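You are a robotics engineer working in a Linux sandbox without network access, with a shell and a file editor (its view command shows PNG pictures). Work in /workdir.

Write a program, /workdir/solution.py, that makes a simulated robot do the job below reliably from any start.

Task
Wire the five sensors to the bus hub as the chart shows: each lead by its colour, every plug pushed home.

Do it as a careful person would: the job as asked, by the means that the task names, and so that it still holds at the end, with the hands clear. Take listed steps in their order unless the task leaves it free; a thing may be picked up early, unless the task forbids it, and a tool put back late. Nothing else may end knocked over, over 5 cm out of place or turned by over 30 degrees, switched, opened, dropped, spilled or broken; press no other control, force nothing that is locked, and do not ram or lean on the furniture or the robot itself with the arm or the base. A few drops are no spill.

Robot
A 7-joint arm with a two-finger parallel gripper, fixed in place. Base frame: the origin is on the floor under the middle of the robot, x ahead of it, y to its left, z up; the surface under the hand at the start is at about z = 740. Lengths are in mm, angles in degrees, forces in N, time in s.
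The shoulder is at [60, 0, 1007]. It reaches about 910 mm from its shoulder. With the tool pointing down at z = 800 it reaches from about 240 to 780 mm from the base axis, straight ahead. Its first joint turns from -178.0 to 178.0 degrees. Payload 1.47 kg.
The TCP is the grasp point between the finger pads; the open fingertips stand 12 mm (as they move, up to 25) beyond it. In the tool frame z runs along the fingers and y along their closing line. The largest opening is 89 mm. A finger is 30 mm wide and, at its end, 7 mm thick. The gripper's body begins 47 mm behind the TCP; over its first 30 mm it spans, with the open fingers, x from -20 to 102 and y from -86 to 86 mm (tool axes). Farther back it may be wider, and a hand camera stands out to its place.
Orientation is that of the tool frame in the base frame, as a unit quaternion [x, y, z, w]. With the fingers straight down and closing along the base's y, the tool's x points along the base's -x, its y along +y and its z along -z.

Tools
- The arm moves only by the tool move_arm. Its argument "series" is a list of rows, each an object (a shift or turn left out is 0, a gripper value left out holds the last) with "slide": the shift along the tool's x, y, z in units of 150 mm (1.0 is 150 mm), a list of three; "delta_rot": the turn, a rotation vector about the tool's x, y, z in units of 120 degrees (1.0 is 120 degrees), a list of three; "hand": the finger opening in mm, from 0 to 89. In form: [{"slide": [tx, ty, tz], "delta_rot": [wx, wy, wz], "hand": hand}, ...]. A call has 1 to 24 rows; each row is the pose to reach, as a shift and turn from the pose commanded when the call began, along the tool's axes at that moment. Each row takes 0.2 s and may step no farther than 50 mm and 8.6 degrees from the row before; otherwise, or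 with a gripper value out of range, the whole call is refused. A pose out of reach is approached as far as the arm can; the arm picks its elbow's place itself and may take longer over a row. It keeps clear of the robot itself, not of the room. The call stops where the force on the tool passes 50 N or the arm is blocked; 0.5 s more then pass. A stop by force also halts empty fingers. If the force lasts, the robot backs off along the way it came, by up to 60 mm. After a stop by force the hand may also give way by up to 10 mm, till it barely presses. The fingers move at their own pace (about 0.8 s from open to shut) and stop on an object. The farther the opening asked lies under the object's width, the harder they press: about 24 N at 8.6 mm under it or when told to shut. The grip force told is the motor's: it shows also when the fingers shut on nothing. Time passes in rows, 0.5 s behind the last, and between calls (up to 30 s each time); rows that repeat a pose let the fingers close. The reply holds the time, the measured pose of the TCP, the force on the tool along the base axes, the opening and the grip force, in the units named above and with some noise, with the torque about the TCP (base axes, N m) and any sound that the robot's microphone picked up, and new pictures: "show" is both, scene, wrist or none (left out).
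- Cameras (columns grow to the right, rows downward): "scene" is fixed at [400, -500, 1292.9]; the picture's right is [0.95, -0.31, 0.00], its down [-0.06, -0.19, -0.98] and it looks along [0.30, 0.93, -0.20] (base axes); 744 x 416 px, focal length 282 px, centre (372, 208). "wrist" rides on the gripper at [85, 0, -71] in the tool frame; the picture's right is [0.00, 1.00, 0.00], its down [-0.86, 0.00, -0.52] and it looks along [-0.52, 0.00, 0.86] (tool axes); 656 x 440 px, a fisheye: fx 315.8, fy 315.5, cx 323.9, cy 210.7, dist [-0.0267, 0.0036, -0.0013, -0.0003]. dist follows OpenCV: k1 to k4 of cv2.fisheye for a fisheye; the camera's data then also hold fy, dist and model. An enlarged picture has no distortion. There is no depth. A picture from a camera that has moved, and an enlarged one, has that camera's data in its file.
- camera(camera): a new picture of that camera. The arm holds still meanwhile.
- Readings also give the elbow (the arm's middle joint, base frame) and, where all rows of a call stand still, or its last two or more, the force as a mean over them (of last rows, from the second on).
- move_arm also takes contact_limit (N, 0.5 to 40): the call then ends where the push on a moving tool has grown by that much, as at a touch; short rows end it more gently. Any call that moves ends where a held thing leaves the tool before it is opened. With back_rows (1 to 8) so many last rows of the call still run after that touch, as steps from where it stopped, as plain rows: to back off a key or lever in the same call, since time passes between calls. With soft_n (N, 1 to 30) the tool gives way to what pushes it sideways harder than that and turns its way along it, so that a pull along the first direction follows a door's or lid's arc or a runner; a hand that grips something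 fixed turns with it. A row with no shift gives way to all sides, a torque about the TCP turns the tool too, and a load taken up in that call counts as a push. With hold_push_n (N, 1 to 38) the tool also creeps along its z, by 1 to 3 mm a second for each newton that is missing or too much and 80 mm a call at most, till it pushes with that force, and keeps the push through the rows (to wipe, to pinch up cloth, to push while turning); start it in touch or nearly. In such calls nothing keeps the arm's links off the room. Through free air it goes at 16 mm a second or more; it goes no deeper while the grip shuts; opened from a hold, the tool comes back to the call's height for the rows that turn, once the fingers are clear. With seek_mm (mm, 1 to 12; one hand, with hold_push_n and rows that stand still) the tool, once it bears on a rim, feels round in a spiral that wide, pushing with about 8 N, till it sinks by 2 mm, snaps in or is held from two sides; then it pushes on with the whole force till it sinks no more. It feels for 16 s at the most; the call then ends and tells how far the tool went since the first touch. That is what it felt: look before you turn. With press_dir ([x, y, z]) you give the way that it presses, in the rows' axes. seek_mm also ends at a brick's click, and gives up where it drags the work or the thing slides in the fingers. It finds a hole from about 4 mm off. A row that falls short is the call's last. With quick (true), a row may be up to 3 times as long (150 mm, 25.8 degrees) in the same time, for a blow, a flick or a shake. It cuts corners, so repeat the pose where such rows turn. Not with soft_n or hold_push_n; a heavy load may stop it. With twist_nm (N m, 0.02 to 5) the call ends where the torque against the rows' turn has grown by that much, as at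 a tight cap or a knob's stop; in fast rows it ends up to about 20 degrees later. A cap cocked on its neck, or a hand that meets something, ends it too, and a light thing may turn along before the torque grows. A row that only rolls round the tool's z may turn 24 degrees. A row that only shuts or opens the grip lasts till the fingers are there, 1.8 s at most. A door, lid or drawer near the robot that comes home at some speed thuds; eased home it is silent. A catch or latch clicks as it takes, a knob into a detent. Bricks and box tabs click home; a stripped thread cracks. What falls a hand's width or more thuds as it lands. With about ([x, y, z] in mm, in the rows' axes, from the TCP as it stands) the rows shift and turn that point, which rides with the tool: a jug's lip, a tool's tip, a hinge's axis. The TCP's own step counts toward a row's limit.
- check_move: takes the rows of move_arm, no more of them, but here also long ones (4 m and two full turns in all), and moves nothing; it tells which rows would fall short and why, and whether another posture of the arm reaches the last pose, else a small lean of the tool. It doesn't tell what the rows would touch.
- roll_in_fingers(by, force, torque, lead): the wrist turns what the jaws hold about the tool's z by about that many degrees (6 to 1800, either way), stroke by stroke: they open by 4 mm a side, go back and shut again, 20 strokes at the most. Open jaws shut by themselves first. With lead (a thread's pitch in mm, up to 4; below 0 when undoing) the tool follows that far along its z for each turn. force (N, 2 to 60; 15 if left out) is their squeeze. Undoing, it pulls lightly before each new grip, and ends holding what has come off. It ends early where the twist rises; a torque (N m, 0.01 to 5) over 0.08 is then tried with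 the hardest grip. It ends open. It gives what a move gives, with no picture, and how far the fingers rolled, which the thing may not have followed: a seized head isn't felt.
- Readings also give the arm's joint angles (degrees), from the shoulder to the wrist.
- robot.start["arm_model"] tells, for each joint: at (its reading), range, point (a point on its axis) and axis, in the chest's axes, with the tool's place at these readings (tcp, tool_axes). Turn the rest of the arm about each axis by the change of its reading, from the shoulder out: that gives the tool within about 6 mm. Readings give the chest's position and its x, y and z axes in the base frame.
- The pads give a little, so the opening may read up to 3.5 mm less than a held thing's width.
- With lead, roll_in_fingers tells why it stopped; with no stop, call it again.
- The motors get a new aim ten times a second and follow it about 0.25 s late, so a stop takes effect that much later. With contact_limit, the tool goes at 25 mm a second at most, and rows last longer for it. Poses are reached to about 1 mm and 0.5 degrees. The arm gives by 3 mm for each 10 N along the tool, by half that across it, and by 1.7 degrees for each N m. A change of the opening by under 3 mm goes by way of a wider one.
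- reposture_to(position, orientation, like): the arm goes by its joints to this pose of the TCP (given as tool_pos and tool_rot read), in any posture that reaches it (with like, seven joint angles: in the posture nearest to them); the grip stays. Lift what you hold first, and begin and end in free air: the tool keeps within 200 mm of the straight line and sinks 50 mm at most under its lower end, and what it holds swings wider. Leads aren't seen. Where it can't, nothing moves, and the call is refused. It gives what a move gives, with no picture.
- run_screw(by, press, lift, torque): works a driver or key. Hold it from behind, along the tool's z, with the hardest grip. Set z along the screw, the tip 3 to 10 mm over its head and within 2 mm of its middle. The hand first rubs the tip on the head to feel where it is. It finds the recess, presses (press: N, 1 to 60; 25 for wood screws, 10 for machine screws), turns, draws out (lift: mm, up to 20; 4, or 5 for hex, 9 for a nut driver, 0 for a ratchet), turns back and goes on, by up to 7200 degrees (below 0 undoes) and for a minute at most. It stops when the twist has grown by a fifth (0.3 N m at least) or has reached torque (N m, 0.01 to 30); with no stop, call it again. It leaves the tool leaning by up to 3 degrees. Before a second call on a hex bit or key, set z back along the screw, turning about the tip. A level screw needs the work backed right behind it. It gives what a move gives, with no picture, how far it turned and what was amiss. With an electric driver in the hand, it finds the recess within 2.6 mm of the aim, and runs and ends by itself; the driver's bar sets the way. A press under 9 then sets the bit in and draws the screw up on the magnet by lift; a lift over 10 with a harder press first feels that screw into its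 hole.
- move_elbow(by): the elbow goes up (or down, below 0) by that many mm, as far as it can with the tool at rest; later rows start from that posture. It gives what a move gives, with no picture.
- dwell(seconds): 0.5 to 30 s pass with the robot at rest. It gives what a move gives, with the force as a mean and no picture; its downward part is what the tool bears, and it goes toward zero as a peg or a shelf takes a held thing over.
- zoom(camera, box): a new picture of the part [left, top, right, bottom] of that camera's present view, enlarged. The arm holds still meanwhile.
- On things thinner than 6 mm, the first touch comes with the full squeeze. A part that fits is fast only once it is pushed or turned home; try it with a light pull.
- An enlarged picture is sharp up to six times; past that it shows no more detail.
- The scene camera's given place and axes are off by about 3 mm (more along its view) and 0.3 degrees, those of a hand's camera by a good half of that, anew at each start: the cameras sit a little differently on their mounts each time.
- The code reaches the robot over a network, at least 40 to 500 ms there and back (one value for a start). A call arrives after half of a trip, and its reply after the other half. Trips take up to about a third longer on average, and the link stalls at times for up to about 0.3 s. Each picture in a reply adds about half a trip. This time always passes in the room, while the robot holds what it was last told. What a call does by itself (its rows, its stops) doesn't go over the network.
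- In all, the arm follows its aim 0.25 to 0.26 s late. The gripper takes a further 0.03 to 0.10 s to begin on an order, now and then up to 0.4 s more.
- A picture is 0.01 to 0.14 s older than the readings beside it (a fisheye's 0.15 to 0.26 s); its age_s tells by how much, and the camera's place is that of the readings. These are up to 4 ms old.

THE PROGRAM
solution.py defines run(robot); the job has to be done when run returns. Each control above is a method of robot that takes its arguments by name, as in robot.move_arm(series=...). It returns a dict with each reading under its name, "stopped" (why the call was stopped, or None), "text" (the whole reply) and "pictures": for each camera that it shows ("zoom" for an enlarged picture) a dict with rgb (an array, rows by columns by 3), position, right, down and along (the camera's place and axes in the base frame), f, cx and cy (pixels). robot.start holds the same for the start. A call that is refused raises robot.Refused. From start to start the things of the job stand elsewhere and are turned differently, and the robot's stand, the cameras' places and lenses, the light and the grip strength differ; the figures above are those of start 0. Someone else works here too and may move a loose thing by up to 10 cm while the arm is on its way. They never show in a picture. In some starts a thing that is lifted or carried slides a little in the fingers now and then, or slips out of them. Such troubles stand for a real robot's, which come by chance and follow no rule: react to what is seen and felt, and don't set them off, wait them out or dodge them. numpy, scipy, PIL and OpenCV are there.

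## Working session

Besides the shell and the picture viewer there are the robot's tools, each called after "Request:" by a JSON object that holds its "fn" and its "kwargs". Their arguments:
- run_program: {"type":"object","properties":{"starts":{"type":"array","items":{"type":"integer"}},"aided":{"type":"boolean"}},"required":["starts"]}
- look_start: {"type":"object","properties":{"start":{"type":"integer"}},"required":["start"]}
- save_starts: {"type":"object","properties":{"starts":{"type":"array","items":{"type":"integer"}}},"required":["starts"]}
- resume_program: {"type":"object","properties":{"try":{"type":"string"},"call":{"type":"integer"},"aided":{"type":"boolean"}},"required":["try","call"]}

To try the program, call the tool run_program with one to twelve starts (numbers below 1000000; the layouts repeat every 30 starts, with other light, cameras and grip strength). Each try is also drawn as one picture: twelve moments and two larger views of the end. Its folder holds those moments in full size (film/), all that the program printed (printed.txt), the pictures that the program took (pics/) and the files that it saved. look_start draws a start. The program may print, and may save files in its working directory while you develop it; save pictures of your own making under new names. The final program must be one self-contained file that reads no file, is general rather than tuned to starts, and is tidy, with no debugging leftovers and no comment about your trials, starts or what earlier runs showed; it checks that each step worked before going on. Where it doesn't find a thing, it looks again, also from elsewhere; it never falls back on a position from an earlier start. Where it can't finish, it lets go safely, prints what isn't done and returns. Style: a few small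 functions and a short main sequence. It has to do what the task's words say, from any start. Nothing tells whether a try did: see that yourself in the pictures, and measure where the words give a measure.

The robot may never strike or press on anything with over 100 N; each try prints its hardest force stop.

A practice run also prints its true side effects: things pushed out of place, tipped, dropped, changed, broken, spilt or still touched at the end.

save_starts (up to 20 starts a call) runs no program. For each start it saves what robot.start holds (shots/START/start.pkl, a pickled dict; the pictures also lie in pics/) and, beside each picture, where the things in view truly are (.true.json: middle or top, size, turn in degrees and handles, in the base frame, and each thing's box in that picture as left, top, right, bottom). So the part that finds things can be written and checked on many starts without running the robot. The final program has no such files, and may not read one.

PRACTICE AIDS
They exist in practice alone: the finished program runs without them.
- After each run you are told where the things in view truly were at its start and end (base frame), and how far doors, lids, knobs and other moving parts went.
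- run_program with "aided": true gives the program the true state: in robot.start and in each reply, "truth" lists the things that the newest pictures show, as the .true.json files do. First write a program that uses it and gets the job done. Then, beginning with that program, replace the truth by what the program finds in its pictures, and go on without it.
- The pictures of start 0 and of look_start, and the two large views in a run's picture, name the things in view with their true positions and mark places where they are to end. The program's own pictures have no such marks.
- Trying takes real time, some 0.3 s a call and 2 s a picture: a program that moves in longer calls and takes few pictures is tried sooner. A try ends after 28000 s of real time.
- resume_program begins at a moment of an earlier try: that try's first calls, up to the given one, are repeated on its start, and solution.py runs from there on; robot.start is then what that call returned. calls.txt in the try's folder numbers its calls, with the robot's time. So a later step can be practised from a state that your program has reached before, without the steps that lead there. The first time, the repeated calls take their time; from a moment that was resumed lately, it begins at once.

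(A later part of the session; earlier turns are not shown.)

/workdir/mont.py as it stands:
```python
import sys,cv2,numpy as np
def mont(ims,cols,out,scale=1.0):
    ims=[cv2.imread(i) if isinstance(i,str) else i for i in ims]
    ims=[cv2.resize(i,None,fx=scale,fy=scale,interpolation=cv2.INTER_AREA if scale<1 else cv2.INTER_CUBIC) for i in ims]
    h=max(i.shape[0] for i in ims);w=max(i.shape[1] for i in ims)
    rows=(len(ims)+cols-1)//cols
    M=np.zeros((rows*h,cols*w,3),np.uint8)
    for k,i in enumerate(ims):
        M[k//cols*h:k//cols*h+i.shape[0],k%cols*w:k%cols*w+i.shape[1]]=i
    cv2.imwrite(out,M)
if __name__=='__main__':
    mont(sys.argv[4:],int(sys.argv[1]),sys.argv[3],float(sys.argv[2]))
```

Request:
{"fn": "run_program", "kwargs": {"starts": [45000,45001,45004,45009,45010,45014,45016,45018,45019]}}

```text
start 45000: the program ran to its end; ended at 758 s after 412 calls; force stops 0; side effects: none; picture: runs/025_start45000/film.png
truly, at the start (base frame, mm): red lead middle [203.0, 510.0, 742.0]; red plug middle [234.0, 636.0, 746.0], turned -24.0 degrees; red plug middle [278.0, 617.0, 746.0], turned -24.0 degrees; yellow lead middle [436.0, 204.0, 742.0]; yellow plug middle [453.0, 333.0, 746.0], turned -18.0 degrees; yellow plug middle [499.0, 318.0, 746.0], turned -18.0 degrees; green lead middle [411.0, 351.0, 742.0]; green plug middle [494.0, 450.0, 746.0], turned -51.0 degrees; green plug middle [525.0, 413.0, 746.0], turned -51.0 degrees; blue lead middle [161.0, 605.0, 742.0]; blue plug middle [183.0, 733.0, 746.0], turned -20.0 degrees; blue plug middle [228.0, 716.0, 746.0], turned -20.0 degrees; black lead middle [344.0, 405.0, 742.0]; black plug middle [397.0, 524.0, 746.0], turned -35.0 degrees; black plug middle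 [437.0, 497.0, 746.0], turned -35.0 degrees; orange brush block middle [11.0, 753.0, 777.0], turned -45.0 degrees
truly, at the end (base frame, mm): red lead middle [201.0, 580.0, 754.0]; red plug middle [260.0, 698.0, 772.0], turned -45.0 degrees; red plug middle [317.0, 642.0, 772.0], turned -45.0 degrees; yellow lead middle [355.0, 451.0, 757.0]; yellow plug middle [342.0, 617.0, 772.0], turned -45.0 degrees; yellow plug middle [522.0, 437.0, 772.0], turned -45.0 degrees; green lead middle [208.0, 587.0, 758.0]; green plug middle [211.0, 748.0, 772.0], turned -45.0 degrees; green plug middle [366.0, 592.0, 772.0], turned -45.0 degrees; blue lead middle [403.0, 401.0, 757.0]; blue plug middle [391.0, 568.0, 772.0], turned -45.0 degrees; blue plug middle [571.0, 387.0, 772.0], turned -45.0 degrees; black lead middle [353.0, 429.0, 753.0]; black plug middle [416.0, 543.0, 772.0], turned -45.0 degrees; black plug middle [472.0, 486.0, 772.0], turned -45.0 degrees
All ten plugs are home.

start 45001: the program ran to its end; ended at 928 s after 466 calls; force stops 0; side effects: none; picture: runs/025_start45001/film.png
truly, at the start (base frame, mm): red lead middle [197.0, 545.0, 742.0]; red plug middle [296.0, 629.0, 746.0], turned -61.0 degrees; red plug middle [320.0, 587.0, 746.0], turned -61.0 degrees; yellow lead middle [432.0, 321.0, 742.0]; yellow plug middle [548.0, 380.0, 746.0], turned -74.0 degrees; yellow plug middle [561.0, 334.0, 746.0], turned -74.0 degrees; green lead middle [338.0, 356.0, 742.0]; green plug middle [431.0, 446.0, 746.0], turned -56.0 degrees; green plug middle [457.0, 406.0, 746.0], turned -56.0 degrees; blue lead middle [98.0, 613.0, 742.0]; blue plug middle [147.0, 734.0, 746.0], turned -33.0 degrees; blue plug middle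 [187.0, 708.0, 746.0], turned -33.0 degrees; black lead middle [249.0, 427.0, 742.0]; black plug middle [333.0, 526.0, 746.0], turned -51.0 degrees; black plug middle [363.0, 488.0, 746.0], turned -51.0 degrees
truly, at the end (base frame, mm): red lead middle [202.0, 580.0, 754.0]; red plug middle [260.0, 698.0, 772.0], turned -45.0 degrees; red plug middle [317.0, 642.0, 772.0], turned -45.0 degrees; yellow lead middle [355.0, 451.0, 757.0]; yellow plug middle [342.0, 617.0, 772.0], turned -45.0 degrees; yellow plug middle [522.0, 437.0, 772.0], turned -45.0 degrees; green lead middle [208.0, 588.0, 758.0]; green plug middle [211.0, 748.0, 772.0], turned -45.0 degrees; green plug middle [366.0, 592.0, 772.0], turned -45.0 degrees; blue lead middle [404.0, 401.0, 756.0]; blue plug middle [391.0, 568.0, 772.0], turned -45.0 degrees; blue plug middle [571.0, 387.0, 772.0], turned -45.0 degrees; black lead middle [355.0, 427.0, 753.0]; black plug middle [416.0, 543.0, 772.0], turned -45.0 degrees; black plug middle [472.0, 486.0, 772.0], turned -45.0 degrees
The green lead didn't get to its lane at this attempt.
All ten plugs are home.

start 45004: the program ran to its end; ended at 1117 s after 568 calls; force stops 0; side effects: none; picture: runs/025_start45004/film.png
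truly, at the start (base frame, mm): red lead middle [267.0, 273.0, 742.0]; red plug middle [298.0, 399.0, 746.0], turned -25.0 degrees; red plug middle [342.0, 378.0, 746.0], turned -25.0 degrees; yellow lead middle [529.0, 132.0, 742.0]; yellow plug middle [604.0, 238.0, 746.0], turned -46.0 degrees; yellow plug middle [638.0, 204.0, 746.0], turned -46.0 degrees; green lead middle [420.0, 241.0, 742.0]; green plug middle [498.0, 345.0, 746.0], turned -47.0 degrees; green plug middle [530.0, 310.0, 746.0], turned -47.0 degrees; blue lead middle [156.0, 406.0, 742.0]; blue plug middle [211.0, 523.0, 746.0], turned -36.0 degrees; blue plug middle [250.0, 495.0, 746.0], turned -36.0 degrees; black lead middle [337.0, 342.0, 743.0]; black plug middle [419.0, 441.0, 746.0], turned -52.0 degrees; black plug middle [449.0, 403.0, 746.0], turned -52.0 degrees; knurled ring nut middle [4.0, 555.0, 746.0], turned -45.0 degrees
truly, at the end (base frame, mm): red lead middle [273.0, 438.0, 754.0]; red plug middle [331.0, 557.0, 772.0], turned -45.0 degrees; red plug middle [387.0, 500.0, 772.0], turned -45.0 degrees; yellow lead middle [426.0, 309.0, 756.0]; yellow plug middle [412.0, 476.0, 772.0], turned -45.0 degrees; yellow plug middle [593.0, 296.0, 772.0], turned -45.0 degrees; green lead middle [279.0, 446.0, 758.0]; green plug middle [281.0, 607.0, 772.0], turned -45.0 degrees; green plug middle [437.0, 451.0, 772.0], turned -45.0 degrees; blue lead middle [474.0, 259.0, 757.0]; blue plug middle [462.0, 426.0, 772.0], turned -45.0 degrees; blue plug middle [642.0, 246.0, 772.0], turned -45.0 degrees; black lead middle [430.0, 283.0, 753.0]; black plug middle [487.0, 402.0, 772.0], turned -45.0 degrees; black plug middle [543.0, 345.0, 772.0], turned -45.0 degrees
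All ten plugs are home.

start 45009: the program ran to its end; ended at 946 s after 515 calls; force stops 0; side effects: none; picture: runs/025_start45009/film.png
truly, at the start (base frame, mm): red lead middle [279.0, 343.0, 742.0]; red plug middle [332.0, 464.0, 746.0], turned -32.0 degrees; red plug middle [366.0, 434.0, 746.0], turned -35.0 degrees; yellow lead middle [467.0, 204.0, 742.0]; yellow plug middle [566.0, 289.0, 746.0], turned -60.0 degrees; yellow plug middle [590.0, 247.0, 746.0], turned -60.0 degrees; green lead middle [320.0, 231.0, 742.0]; green plug middle [431.0, 298.0, 746.0], turned -69.0 degrees; green plug middle [448.0, 253.0, 746.0], turned -69.0 degrees; blue lead middle [144.0, 507.0, 742.0]; blue plug middle [226.0, 607.0, 746.0], turned -50.0 degrees; blue plug middle [257.0, 571.0, 746.0], turned -50.0 degrees; black lead middle [359.0, 311.0, 743.0]; black plug middle [460.0, 395.0, 746.0], turned -58.0 degrees; black plug middle [481.0, 352.0, 746.0], turned -66.0 degrees
truly, at the end (base frame, mm): red lead middle [272.0, 438.0, 754.0]; red plug middle [331.0, 557.0, 772.0], turned -45.0 degrees; red plug middle [387.0, 500.0, 772.0], turned -45.0 degrees; yellow lead middle [426.0, 309.0, 757.0]; yellow plug middle [412.0, 476.0, 772.0], turned -45.0 degrees; yellow plug middle [592.0, 296.0, 772.0], turned -45.0 degrees; green lead middle [279.0, 446.0, 757.0]; green plug middle [281.0, 607.0, 772.0], turned -45.0 degrees; green plug middle [437.0, 451.0, 772.0], turned -45.0 degrees; blue lead middle [474.0, 260.0, 756.0]; blue plug middle [462.0, 426.0, 772.0], turned -44.0 degrees; blue plug middle [642.0, 246.0, 772.0], turned -45.0 degrees; black lead middle [424.0, 287.0, 753.0]; black plug middle [486.0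, 402.0, 772.0], turned -45.0 degrees; black plug middle [543.0, 345.0, 772.0], turned -45.0 degrees
All ten plugs are home.

start 45010: the program ran to its end; ended at 1078 s after 532 calls; force stops 0; side effects: none; picture: runs/025_start45010/film.png
truly, at the start (base frame, mm): red lead middle [150.0, 541.0, 746.0]; red plug middle [253.0, 617.0, 746.0], turned -63.0 degrees; red plug middle [275.0, 575.0, 746.0], turned -63.0 degrees; yellow lead middle [414.0, 248.0, 742.0]; yellow plug middle [466.0, 367.0, 746.0], turned -34.0 degrees; yellow plug middle [506.0, 339.0, 746.0], turned -34.0 degrees; green lead middle [288.0, 391.0, 742.0]; green plug middle [385.0, 480.0, 746.0], turned -61.0 degrees; green plug middle [408.0, 438.0, 746.0], turned -61.0 degrees; blue lead middle [41.0, 498.0, 742.0]; blue plug middle [109.0, 608.0, 746.0], turned -42.0 degrees; blue plug middle [145.0, 576.0, 746.0], turned -42.0 degrees; black lead middle [160.0, 407.0, 742.0]; black plug middle [270.0, 476.0, 746.0], turned -68.0 degrees; black plug middle [288.0, 432.0, 746.0], turned -68.0 degrees; knurled ring nut middle [-103.0, 661.0, 746.0], turned -45.0 degrees
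truly, at the end (base frame, mm): red lead middle [163.0, 557.0, 758.0]; red plug middle [225.0, 663.0, 772.0], turned -45.0 degrees; red plug middle [281.0, 606.0, 772.0], turned -45.0 degrees; yellow lead middle [319.0, 415.0, 758.0]; yellow plug middle [306.0, 582.0, 772.0], turned -45.0 degrees; yellow plug middle [486.0, 402.0, 772.0], turned -45.0 degrees; green lead middle [169.0, 556.0, 757.0]; green plug middle [175.0, 713.0, 772.0], turned -45.0 degrees; green plug middle [331.0, 557.0, 772.0], turned -45.0 degrees; blue lead middle [368.0, 366.0, 756.0]; blue plug middle [356.0, 532.0, 772.0], turned -45.0 degrees; blue plug middle [536.0, 352.0, 772.0], turned -45.0 degrees; black lead middle [320.0, 391.0, 753.0]; black plug middle [380.0, 507.0, 772.0], turned -45.0 degrees; black plug middle [437.0, 451.0, 772.0], turned -45.0 degrees
The green plug for port A didn't go in at this attempt.
All ten plugs are home.

start 45014: the program ran to its end; ended at 1433 s after 819 calls; force stops 0; side effects: none; picture: runs/025_start45014/film.png
truly, at the start (base frame, mm): red lead middle [84.0, 485.0, 742.0]; red plug middle [201.0, 540.0, 746.0], turned -75.0 degrees; red plug middle [214.0, 494.0, 746.0], turned -75.0 degrees; yellow lead middle [402.0, 250.0, 742.0]; yellow plug middle [501.0, 330.0, 746.0], turned -61.0 degrees; yellow plug middle [528.0, 289.0, 746.0], turned -64.0 degrees; green lead middle [295.0, 282.0, 742.0]; green plug middle [366.0, 394.0, 746.0], turned -34.0 degrees; green plug middle [392.0, 361.0, 746.0], turned -45.0 degrees; blue lead middle [197.0, 500.0, 742.0]; blue plug middle [192.0, 630.0, 746.0], turned -9.0 degrees; blue plug middle [240.0, 623.0, 746.0], turned -8.0 degrees; black lead middle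 [264.0, 397.0, 742.0]; black plug middle [327.0, 511.0, 746.0], turned -40.0 degrees; black plug middle [364.0, 480.0, 746.0], turned -40.0 degrees
truly, at the end (base frame, mm): red lead middle [170.0, 540.0, 753.0]; red plug middle [225.0, 663.0, 772.0], turned -45.0 degrees; red plug middle [280.0, 605.0, 772.0], turned -45.0 degrees; yellow lead middle [352.0, 504.0, 773.0]; yellow plug middle [306.0, 582.0, 772.0], turned -46.0 degrees; yellow plug middle [486.0, 402.0, 772.0], turned -45.0 degrees; green lead middle [171.0, 553.0, 756.0]; green plug middle [175.0, 713.0, 772.0], turned -45.0 degrees; green plug middle [329.0, 556.0, 772.0], turned -45.0 degrees; blue lead middle [369.0, 366.0, 757.0]; blue plug middle [356.0, 532.0, 772.0], turned -45.0 degrees; blue plug middle [536.0, 352.0, 772.0], turned -45.0 degrees; black lead middle [319.0, 392.0, 754.0]; black plug middle [380.0, 507.0, 772.0], turned -45.0 degrees; black plug middle [437.0, 451.0, 772.0], turned -45.0 degrees
The green lead didn't get to its lane at this attempt.
The red plug for port B didn't go in at this attempt.
The red plug for port 1 didn't go in at this attempt.
The green plug for port 3 didn't go in at this attempt.
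The black plug for port 5 didn't go in at this attempt.
All ten plugs are home.

start 45016: the program ran to its end; ended at 1005 s after 472 calls; force stops 0; side effects: none; picture: runs/025_start45016/film.png
truly, at the start (base frame, mm): red lead middle [258.0, 436.0, 744.0]; red plug middle [336.0, 539.0, 746.0], turned -47.0 degrees; red plug middle [369.0, 504.0, 746.0], turned -46.0 degrees; yellow lead middle [532.0, 151.0, 742.0]; yellow plug middle [568.0, 275.0, 746.0], turned -26.0 degrees; yellow plug middle [611.0, 254.0, 746.0], turned -26.0 degrees; green lead middle [400.0, 202.0, 742.0]; green plug middle [462.0, 316.0, 746.0], turned -39.0 degrees; green plug middle [500.0, 286.0, 746.0], turned -39.0 degrees; blue lead middle [201.0, 439.0, 742.0]; blue plug middle [241.0, 566.0, 746.0], turned -27.0 degrees; blue plug middle [275.0, 540.0, 746.0], turned -29.0 degrees; black lead middle [341.0, 286.0, 742.0]; black plug middle [409.0, 396.0, 746.0], turned -42.0 degrees; black plug middle [445.0, 364.0, 746.0], turned -42.0 degrees
truly, at the end (base frame, mm): red lead middle [308.0, 474.0, 754.0]; red plug middle [366.0, 593.0, 772.0], turned -45.0 degrees; red plug middle [423.0, 536.0, 772.0], turned -45.0 degrees; yellow lead middle [461.0, 345.0, 757.0]; yellow plug middle [448.0, 511.0, 772.0], turned -45.0 degrees; yellow plug middle [628.0, 331.0, 772.0], turned -45.0 degrees; green lead middle [314.0, 481.0, 758.0]; green plug middle [317.0, 642.0, 772.0], turned -45.0 degrees; green plug middle [472.0, 486.0, 772.0], turned -45.0 degrees; blue lead middle [509.0, 295.0, 757.0]; blue plug middle [497.0, 462.0, 772.0], turned -45.0 degrees; blue plug middle [677.0, 281.0, 772.0], turned -45.0 degrees; black lead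 middle [458.0, 323.0, 753.0]; black plug middle [522.0, 437.0, 772.0], turned -45.0 degrees; black plug middle [578.0, 380.0, 772.0], turned -45.0 degrees
All ten plugs are home.

start 45018: the program ran to its end; ended at 1048 s after 466 calls; force stops 0; side effects: none; picture: runs/025_start45018/film.png
truly, at the start (base frame, mm): red lead middle [155.0, 404.0, 742.0]; red plug middle [261.0, 479.0, 746.0], turned -65.0 degrees; red plug middle [281.0, 436.0, 746.0], turned -65.0 degrees; yellow lead middle [525.0, 119.0, 742.0]; yellow plug middle [550.0, 247.0, 746.0], turned -22.0 degrees; yellow plug middle [595.0, 229.0, 746.0], turned -22.0 degrees; green lead middle [225.0, 276.0, 742.0]; green plug middle [322.0, 362.0, 746.0], turned -59.0 degrees; green plug middle [347.0, 320.0, 746.0], turned -59.0 degrees; blue lead middle [79.0, 559.0, 742.0]; blue plug middle [189.0, 628.0, 746.0], turned -68.0 degrees; blue plug middle [206.0, 584.0, 746.0], turned -68.0 degrees; black lead middle [342.0, 346.0, 743.0]; black plug middle [436.0, 416.0, 746.0], turned -46.0 degrees; black plug middle [470.0, 382.0, 746.0], turned -46.0 degrees
truly, at the end (base frame, mm): red lead middle [234.0, 476.0, 754.0]; red plug middle [296.0, 593.0, 772.0], turned -45.0 degrees; red plug middle [352.0, 536.0, 772.0], turned -45.0 degrees; yellow lead middle [388.0, 347.0, 776.0]; yellow plug middle [377.0, 511.0, 772.0], turned -45.0 degrees; yellow plug middle [557.0, 331.0, 772.0], turned -45.0 degrees; green lead middle [242.0, 483.0, 759.0]; green plug middle [246.0, 642.0, 772.0], turned -45.0 degrees; green plug middle [402.0, 486.0, 772.0], turned -45.0 degrees; blue lead middle [438.0, 295.0, 774.0]; blue plug middle [426.0, 462.0, 772.0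], turned -45.0 degrees; blue plug middle [607.0, 281.0, 772.0], turned -45.0 degrees; black lead middle [382.0, 351.0, 760.0]; black plug middle [451.0, 437.0, 772.0], turned -45.0 degrees; black plug middle [508.0, 380.0, 772.0], turned -45.0 degrees
All ten plugs are home.

start 45019: the program ran to its end; ended at 1057 s after 546 calls; force stops 0; side effects: none; picture: runs/025_start45019/film.png
truly, at the start (base frame, mm): red lead middle [182.0, 475.0, 742.0]; red plug middle [271.0, 569.0, 746.0], turned -54.0 degrees; red plug middle [299.0, 530.0, 746.0], turned -54.0 degrees; yellow lead middle [503.0, 176.0, 742.0]; yellow plug middle [550.0, 297.0, 746.0], turned -32.0 degrees; yellow plug middle [591.0, 272.0, 746.0], turned -32.0 degrees; green lead middle [361.0, 209.0, 742.0]; green plug middle [371.0, 338.0, 746.0], turned -15.0 degrees; green plug middle [418.0, 326.0, 746.0], turned -15.0 degrees; blue lead middle [112.0, 559.0, 742.0]; blue plug middle [169.0, 676.0, 746.0], turned -37.0 degrees; blue plug middle [208.0, 647.0, 746.0], turned -37.0 degrees; black lead middle [268.0, 413.0, 742.0]; black plug middle [370.0, 494.0, 746.0], turned -62.0 degrees; black plug middle [392.0, 452.0, 746.0], turned -62.0 degrees; knurled ring nut middle [-67.0, 626.0, 746.0], turned -45.0 degrees
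truly, at the end (base frame, mm): red lead middle [202.0, 509.0, 754.0]; red plug middle [260.0, 628.0, 772.0], turned -45.0 degrees; red plug middle [317.0, 571.0, 772.0], turned -45.0 degrees; yellow lead middle [354.0, 380.0, 756.0]; yellow plug middle [342.0, 547.0, 772.0], turned -45.0 degrees; yellow plug middle [522.0, 366.0, 772.0], turned -45.0 degrees; green lead middle [209.0, 516.0, 758.0]; green plug middle [211.0, 677.0, 772.0], turned -45.0 degrees; green plug middle [366.0, 522.0, 772.0], turned -45.0 degrees; blue lead middle [404.0, 330.0, 757.0]; blue plug middle [391.0, 497.0, 772.0], turned -45.0 degrees; blue plug middle [571.0, 317.0, 772.0], turned -45.0 degrees; black lead middle [354.0, 357.0, 753.0]; black plug middle [416.0, 472.0, 772.0], turned -45.0 degrees; black plug middle [472.0, 416.0, 772.0], turned -45.0 degrees
The green lead didn't get to its lane at this attempt.
All ten plugs are home.
```

```bash
cd /workdir && md5sum solution.py final_v1.py && ls && ls runs | tail -15 && cat runs/025_start45014/printed.txt && cat t_last.py
```

```text
9a7f6020fd0b8dddcf54b6975118a48b  solution.py
9a7f6020fd0b8dddcf54b6975118a48b  final_v1.py
base.py
cam.py
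cl.py
col.npy
d_plan.py
ex1.py
ex10.py
ex11.py
ex2.py
ex3.py
ex4.py
ex5.py
ex6.py
ex7.py
ex8.py
ex9.py
exbase.py
final.py
final_v1.py
kin.py
lay.pkl
lay.py
lg.py
lg.sh
lib.py
lint.py
log.txt
lp.py
mk.sh
mkfinal.sh
mont.py
old_60_plan.py
ortho.py
pics
portpics.pkl
runs
shots
solution.py
src
src_v1
src_v2
src_v3
start0
t_bench.py
t_cal.py
t_chart.py
t_col.py
t_end.py
t_fit.py
t_gap.py
t_gap2.py
t_gap3.py
t_hue.py
t_last.py
t_lay.py
t_plan.py
t_port.py
t_rail.py
t_see.py
t_top.py
tr.py
uniq.py
v
vm.py
024_start1220
024_start1222
024_start1224
024_start1225
024_start1226
024_start1227
025_start45000
025_start45001
025_start45004
025_start45009
025_start45010
025_start45014
025_start45016
025_start45018
025_start45019
The green lead didn't get to its lane at this attempt.
The red plug for port B didn't go in at this attempt.
The red plug for port 1 didn't go in at this attempt.
The green plug for port 3 didn't go in at this attempt.
The black plug for port 5 didn't go in at this attempt.
All ten plugs are home.
import sys,glob,cv2,numpy as np
from mont import mont
ims=[]
for a in sys.argv[1:]:
    d,k=a.split(':'); f=sorted(glob.glob('runs/'+d.replace('_','_start')+'/pics/*wrist.png'))
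    im=cv2.imread(f[-10+'B12DA34E5C'.index(k)])[10:210,180:470]; im=cv2.resize(im,None,fx=2,fy=2,interpolation=cv2.INTER_CUBIC)
    cv2.putText(im,a,(4,390),0,0.8,(255,0,0),2); ims.append(im)
mont(ims,3,'v/a.png',1.0)
```

```bash
cd /workdir && cat src/70_hand* && cat src/80_job*
```

```text
# ---------------------------------------------------------------- handling a plug

CARRY_HEIGHT = 68.0


class Grip:
    """How the hand holds a plug: camera ahead of the pin, the fingertips leaning forward by pitch,
    so far back from the body's front and so high over its underside."""

    def __init__(self, pitch, back, height):
        self.pitch = pitch
        sin, cos = np.sin(np.radians(pitch)), np.cos(np.radians(pitch))
        self.back = FINGER_REACH * sin + FINGER_HALF * cos + back
        self.above = FINGER_REACH * cos + FINGER_HALF * sin + height - BODY_WIDTH / 2

    def pose(self, front, heading):
        """The tool's pose for a plug whose body's front is at front."""
        return front - self.back * ahead(heading) + self.above * UP, tool_axes(heading + 180, -self.pitch)

    def front(self, arm):
        """Where the held plug's front is."""
        return arm.pos + self.back * ahead(heading_of(arm.axes[:, 1]) + 90) - self.above * UP


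def reaching_grip(places, back, height=2.0):
    """The most upright grip with which the arm reaches all of the (front, heading) places."""
    for pitch in (5, 10, 15, 20):
        grip = Grip(pitch, back, height)
        if all(stretch(*grip.pose(front + 40 * UP, heading)) < 700 for front, heading in places):
            break
    return grip


def holds_plug(arm):
    return abs(arm.opening - BODY_WIDTH) < 1.8


def reach_down(arm, pos, axes, opening):
    """Lower the fingers on both sides of a thing until they are there or touch; how high they stay."""
    if arm.go(pos + 50 * UP, axes, hand=opening):
        arm.settle(pos + 50 * UP, axes, within=1)
        if arm.go(pos + 16 * UP, axes, step=5, contact_limit=4):
            arm.settle(pos + 16 * UP, axes, within=0.8)
            arm.go(pos, axes, step=3, contact_limit=4)
    dbg('down', arm.pos - pos)  #DBG
    return arm.pos[2] - pos[2]


def take(arm, grip, front, heading, opening, leeway):
    """Grip a plug, if the fingers get to within leeway of their place; the grip is set to how it is held."""
    if reach_down(arm, *grip.pose(front, heading), opening) > leeway:
        return False
    arm.grip(0)
    arm.heard = ""
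    miss = front - grip.front(arm)
    grip.back, grip.above = grip.back + miss @ ahead(heading), grip.above - miss[2]
    dbg('shut', arm.opening)  #DBG
    return holds_plug(arm)


def let_go(arm, opening=AJAR):
    """Open the fingers no wider than needed and raise them."""
    arm.grip(max(opening, arm.opening + 4))
    arm.go(arm.pos + 60 * UP, step=20)
    if abs(arm.opening - AJAR) > 2:
        arm.grip(AJAR)


def carry(arm, rail, grip, front, heading):
    """Lift the plug over the others and bring it over a place; false if it is lost or held back."""
    for place, axes in ((grip.front(arm), arm.axes), (front, grip.pose(front, heading)[1])):
        pos = grip.pose(place + (CARRY_HEIGHT - rail.local(place)[2]) * UP, heading_of(axes[:, 1]) + 90)[0]
        if not arm.go(pos, axes, step=25, contact_limit=7):
            return False
    arm.settle(pos, axes, within=1)
    return holds_plug(arm)


def lay_down(arm, rail, grip):
    """Lower the held plug where it is until it lies on the bench or on what is there."""
    drop = (BODY_WIDTH / 2 - rail.local(grip.front(arm))[2]) * UP
    pos = arm.pos + drop
    if arm.go(pos + 12 * UP, step=5, contact_limit=5):
        arm.go(pos, step=3, contact_limit=4)


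def stands_out(arm, rail, grip):
    """How far the held plug is from home."""
    return rail.local(grip.front(arm))[1]


def push_home(arm, rail, grip):
    """Push the held plug into the socket before it, feeling for the hole if need be; true if it snaps in."""
    if holds_plug(arm) and stands_out(arm, rail, grip) < PIN_LENGTH - 4.5:
        arm.go(arm.pos + (stands_out(arm, rail, grip) + 10) * rail.inward, step=3, contact_limit=16)
    if holds_plug(arm) and "snap" not in arm.heard:
        arm.note(arm.robot.move_arm(series=[{}] * 3, hold_push_n=18, seek_mm=5,
                                    press_dir=(arm.axes.T @ rail.inward).tolist()))
        dbg('seek')  #DBG
    arm.go(arm.pos + 0.15 * (arm.force @ rail.inward) * rail.inward)
    dbg('pushed', rail.local(grip.front(arm)), arm.heard)  #DBG
    return "snap" in arm.heard


def plug_in(arm, rail, grip, port):
    """Lower the held plug before its port and push it home. One that jams aslant may settle
    in the socket and is gripped anew; if it still doesn't snap in, it is drawn out again."""
    def pose(gap):
        return grip.pose(rail.port(port) - gap * rail.inward, rail.heading)

    for gap, step in ((PIN_LENGTH + 18, 5), (PIN_LENGTH + 11, 5), (PIN_LENGTH + 5, 5), (5, 3)):
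        free = arm.go(*pose(gap), step=step, contact_limit=6)
        if not free and gap < PIN_LENGTH + 18:
            break
    dbg('stage1', rail.local(grip.front(arm)) - [PORTS[port], 0, PORT_HEIGHT])  #DBG
    for attempt in range(3):
        if attempt:
            arm.grip(BODY_WIDTH + 4)
            arm.go(*pose(stands_out(arm, rail, grip)))
            arm.grip(0)
        if push_home(arm, rail, grip):
            return True
        if not holds_plug(arm) or stands_out(arm, rail, grip) > PIN_LENGTH - 5:
            break
    if holds_plug(arm):
        arm.go(arm.pos - 32 * rail.inward, step=5)
    return False


def in_the_way(cam, clutter, middle, heading, opening):
    """How much clutter (square mm) lies between and under fingers that come down at a place."""
    xs = np.arange(-opening / 2 - 15, opening / 2 + 15.1)
    shown = sample(cam, clutter, grid(middle, rightward(heading), ahead(heading), xs, np.arange(-16, 17.0)))
    return (shown * np.where(abs(xs) <= opening / 2 + 8, 1, 0.3)).sum()


def clearest_grip(cam, clutter, plug):
    """The least trouble from clutter with which a plug can be gripped, with that opening and setback."""
    return min((in_the_way(cam, clutter, plug.middle - (1 + back) * ahead(plug.heading), plug.heading, opening)
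                + 2 * back + AJAR - opening, opening, back) for opening in (AJAR, NARROW + 2) for back in (3, 7, 11))


def look_down_on(arm, rail, colour, plug):
    """From straight above a plug: the picture, the plug, its cable and all else; None if it isn't there."""
    cam = view_over(arm, plug.middle, plug.heading + 180)
    shown = colour_maps(cam, 200)[colour]
    along, out, _ = rail.local(plug.middle)
    seen = loose_plugs(cam, shown, rail, (along - 20, along + 20, out - 20, out + 20), 0.5)
    seen = [other for other in seen if np.linalg.norm(other.middle - plug.middle) < 10]
    if not seen:
        return None
    plug, clutter = seen[0], edge_map(cam)
    cable = trace_cable(cam, shown, plug, 12)
    paint_out(cam, clutter, plug.middle, plug.heading, (BODY_LENGTH + 6, BODY_WIDTH + 5, BODY_WIDTH))
    paint_out(cam, clutter, plug.middle, plug.heading, (BODY_LENGTH + 2 * PIN_LENGTH + 6, 12, 4))
    for point, heading in cable:
        paint_out(cam, clutter, point, heading, (14, 10, 4))
    return cam, plug, cable, clutter

# ---------------------------------------------------------------- the job

class Job:
    """What is known of the five leads, and of the ten plugs by (lead, end)."""

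    def __init__(self, rail, chart):
        self.rail, self.chart = rail, np.array(chart)
        self.ports = np.vectorize(PORTS.get)(self.chart)
        self.seated = np.zeros(self.chart.shape, bool)
        self.misses = np.zeros(self.chart.shape, int)
        self.lifts = np.zeros(len(COLOURS), int)
        self.failed_lifts = np.zeros(len(COLOURS), int)
        self.loose, self.leads = {}, {}

    def undone(self):
        return [f"{COLOURS[lead]} to {self.chart[lead, end]}" for lead, end in np.argwhere(~self.seated)]


def find_plugs(arm, job, leads, least_views):
    """Find the loose plugs of some leads, from further places as long as one is missing or doubtful."""
    def enough(lead, score):
        return sum(plug.score > score for plug in found[lead]) >= np.sum(~job.seated[lead])

    rail, views, found = job.rail, [], {lead: [] for lead in leads}
    for along, out, turn in SURVEY_VIEWS:
        cam = view_from(arm, rail, along, out, 260, turn, -5)
        views.append(cam)
        maps = colour_maps(cam, 330)
        region = max(along - 280, -400), min(along + 280, 440), max(out - 150, 8), BENCH_EDGE.imag
        for lead in leads:
            shown = maps[COLOURS[lead]]
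            for port in job.chart[lead, job.seated[lead]]:
                paint_out(cam, shown, rail.port(port) - BODY_LENGTH / 2 * rail.inward, rail.heading, (44, 15, 15))
            if not enough(lead, 0.85):
                found[lead] = distinct(found[lead] + loose_plugs(cam, shown, rail, region, 1.0))
        if len(views) >= least_views and all(enough(lead, 0.8) for lead in leads):
            break
    job.loose = {}
    for lead, plugs in found.items():
        ends = np.flatnonzero(~job.seated[lead])
        plugs = sorted(plugs[:len(ends)], key=lambda plug: plug.middle @ rail.along)
        job.loose.update({(lead, end): plug for end, plug in zip(ends, plugs)})
    dbg('SEEN', len(views), ' '.join(f"{COLOURS[l][:3]}({rail.local(p.middle)[0]:.0f},{rail.local(p.middle)[1]:.0f},{wrap(p.heading - rail.heading):.0f}|{p.score:.2f})" for (l, e), p in job.loose.items()))  #DBG
    return views


def survey(arm, job):
    """Find how all the leads lie. Where a plug isn't on the bench or didn't go in, the ports are looked at."""
    views = find_plugs(arm, job, range(len(COLOURS)), 4)
    open_ends = [(lead, end) for lead, end in np.argwhere(~job.seated)]
    doubtful = {key[0] for key in open_ends if key not in job.loose or job.misses[key]}
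    if check_ports(arm, job, [key for key in open_ends if key[0] in doubtful]):
        views = find_plugs(arm, job, range(len(COLOURS)), 4)
    job.leads = {}
    for lead, shown in enumerate(top_view(views, job.rail, BENCH, 330)):
        plugs = [job.rail.place(plug.middle) for key, plug in job.loose.items() if key[0] == lead]
        plugs += list(job.ports[lead, job.seated[lead]] + 1j * BODY_LENGTH)
        if plugs or shown.any():
            job.leads[lead] = find_lead(shown, plugs)


def connect(arm, job, lead, end):
    """Take a loose plug to its port; if it doesn't go in, it is laid back."""
    rail, port = job.rail, job.chart[lead, end]
    dbg('=====', COLOURS[lead], end, 14j)  #DBG
    sight = look_down_on(arm, rail, COLOURS[lead], job.loose[lead, end])
    if sight is None:
        dbg('not there')  #DBG
        return
    cam, plug, _, clutter = sight
    trouble, opening, back = clearest_grip(cam, clutter, plug)
    dbg('trouble', trouble, opening, back, 'score', plug.score, 'at', rail.local(plug.middle)[:2], wrap(plug.heading - rail.heading))  #DBG
    if trouble > 30 and job.misses[lead, end] % 2:
        tug_free(arm, rail, *sight, job.misses[lead, end] // 2)
        return
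    source = plug.middle + BODY_LENGTH / 2 * ahead(plug.heading), plug.heading
    target = rail.port(port) - (PIN_LENGTH + 18) * rail.inward, rail.heading
    height = 2.0 if trouble < 40 else 4.5
    grip = reaching_grip([source, target], back, height)
    if take(arm, grip, *source, opening, 8 - height):
        job.seated[lead, end] = carry(arm, rail, grip, *target) and plug_in(arm, rail, grip, port)
        if not job.seated[lead, end] and holds_plug(arm):
            carry(arm, rail, grip, *source)
            lay_down(arm, rail, grip)
    let_go(arm, max(opening, NARROW + 4))


def plug_in_lead(arm, job, lead):
    """Both plugs of a lead, first the one on the side to which the lead has to go."""
    ends = np.flatnonzero(~job.seated[lead])
    rightmost_first = job.ports[lead].mean() > job.leads[lead].plugs.real.mean()
    for count, end in enumerate(ends[::-1] if rightmost_first else ends):
        if count:
            find_plugs(arm, job, [lead], 1)
        if (lead, end) in job.loose:
            connect(arm, job, lead, end)
        if not job.seated[lead, end]:
            print(f"The {COLOURS[lead]} plug for port {job.chart[lead, end]} didn't go in at this attempt.")
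            job.misses[lead, end] += 1
            break


def move_lead(arm, job, lead, lane):
    """Lift a lead into a lane; less high if it is plugged in at one end."""
    dbg('=====', COLOURS[lead], 0, complex(lane, 315))  #DBG
    spot = find_grip(arm, job.rail, lead, job.leads[lead], job.failed_lifts[lead])
    size = 0.6 if job.seated[lead].any() else 1.0
    job.lifts[lead] += 1
    if spot and lift_into_lane(arm, job.rail, job.leads[lead], *spot, lane, size):
        job.misses[lead], job.failed_lifts[lead] = 0, 0
    else:
        print(f"The {COLOURS[lead]} lead didn't get to its lane at this attempt.")
        job.failed_lifts[lead] += 1


def check_port(arm, job, lead, end):
    """Whether a port has its plug, home. One that stands out, or is in doubt, is gripped and pushed."""
    def seen_gap():
        return plug_at_port(view_from(arm, rail, PORTS[port], 95, 135, 180, -10), COLOURS[lead], rail, port)

    rail, port = job.rail, job.chart[lead, end]
    gap = seen_gap()
    if gap is None and not job.seated[lead, end]:
        return False
    if gap is not None and gap < 1.5 and job.seated[lead, end]:
        return True
    front = rail.port(port) - (gap or 0) * rail.inward
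    grip = reaching_grip([(front, rail.heading)], 6)
    held = take(arm, grip, front, rail.heading, AJAR, 4)
    snapped = held and push_home(arm, rail, grip)
    let_go(arm)
    return snapped or held and (seen_gap() or 0) < 2


def check_ports(arm, job, keys):
    """Correct what is known of these ports; true if any was not as thought."""
    before = job.seated.copy()
    for key in keys:
        job.seated[key] = check_port(arm, job, *key)
    return (job.seated != before).any()


def wire_up(arm, job):
    """Look, and do the next step, until all plugs have snapped in and are then seen to be home."""
    for _ in range(MOST_MOVES):
        survey(arm, job)
        step = next_step(job)
        if step is None:
            break
        lead, lane = step
        if lane is None:
            plug_in_lead(arm, job, lead)
        else:
            move_lead(arm, job, lead, lane)
        if job.seated.all() and not check_ports(arm, job, np.ndindex(job.seated.shape)):
            break


def run(robot):
    robot = Spy(robot)  #DBG
    arm = Arm(robot)
    rail = find_rail(arm)
    arm.dbg_rail = rail and (rail.origin, rail.heading)  #DBG
    chart = rail and read_chart(arm, rail)
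    if not chart:
        print("Not done: no lead is plugged in, as the", "chart can't be read." if rail else "rail isn't found.")
        return
    job = Job(rail, chart)
    arm.grip(AJAR)
    wire_up(arm, job)
    arm.go(arm.pos + 80 * UP)
    print("Not done: " + ", ".join(job.undone()) if job.undone() else "All ten plugs are home.")
```

```bash
cd /workdir && ls runs/025_start45014 runs/025_start45014/film && ls runs/025_start45014/pics | tail -30 && wc -l runs/025_start45014/calls.txt && tail -70 runs/025_start45014/calls.txt | cut -c1-260
```

```text
runs/025_start45014:
calls.txt
film
film.png
pics
printed.txt
solution.py

runs/025_start45014/film:
00_0s.png
01_38s.png
02_73s.png
03_166s.png
04_236s.png
05_345s.png
06_476s.png
07_683s.png
08_888s.png
09_1095s.png
10_1278s.png
11_1433s.png
818_wrist.json
818_wrist.png
822_wrist.json
822_wrist.png
825_wrist.json
825_wrist.png
828_wrist.json
828_wrist.png
831_wrist.json
831_wrist.png
834_wrist.json
834_wrist.png
837_wrist.json
837_wrist.png
840_wrist.json
840_wrist.png
843_wrist.json
843_wrist.png
846_wrist.json
846_wrist.png
863_wrist.json
863_wrist.png
866_wrist.json
866_wrist.png
870_wrist.json
870_wrist.png
873_wrist.json
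873_wrist.png
876_wrist.json
876_wrist.png
819 runs/025_start45014/calls.txt
750 1326.9 s camera
751 1329.3 s reposture_to
752 1330.4 s dwell
753 1330.4 s camera
754 1333.2 s reposture_to
755 1334.2 s dwell
756 1334.3 s camera
757 1336.1 s reposture_to
758 1337.1 s dwell
759 1337.2 s camera
760 1340.4 s reposture_to
761 1341.4 s dwell
762 1341.5 s camera
763 1349.5 s reposture_to
764 1350.5 s dwell
765 1350.6 s camera
766 1352.9 s reposture_to
767 1354.0 s dwell
768 1354.0 s camera
769 1356.9 s reposture_to
770 1357.9 s dwell
771 1358.0 s camera
772 1360.8 s reposture_to
773 1361.8 s dwell
774 1361.8 s camera
775 1364.3 s reposture_to
776 1365.3 s dwell
777 1365.4 s camera
778 1367.4 s reposture_to
779 1368.4 s dwell
780 1368.5 s camera
781 1371.1 s reposture_to
782 1372.1 s dwell
783 1372.2 s camera
784 1375.4 s reposture_to
785 1376.4 s dwell
786 1376.5 s camera
787 1378.7 s reposture_to
788 1379.8 s dwell
789 1379.8 s camera
790 1381.3 s move_arm
791 1382.2 s move_arm
792 1383.2 s move_arm
793 1384.1 s move_arm
794 1386.3 s move_arm
795 1387.2 s move_arm
796 1388.2 s move_arm
797 1390.1 s move_arm
798 1391.5 s move_arm
799 1392.8 s move_arm
800 1409.9 s move_arm
801 1410.9 s move_arm
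802 1412.9 s move_arm
803 1414.5 s move_arm
804 1415.7 s reposture_to
805 1416.8 s dwell
806 1416.8 s camera
807 1418.2 s reposture_to
808 1419.2 s dwell
809 1419.3 s camera
810 1421.6 s reposture_to
811 1422.6 s dwell
812 1422.7 s camera
813 1424.7 s reposture_to
814 1425.8 s dwell
815 1425.8 s camera
816 1427.5 s reposture_to
817 1428.6 s dwell
818 1428.6 s camera
819 1433.1 s move_arm
```

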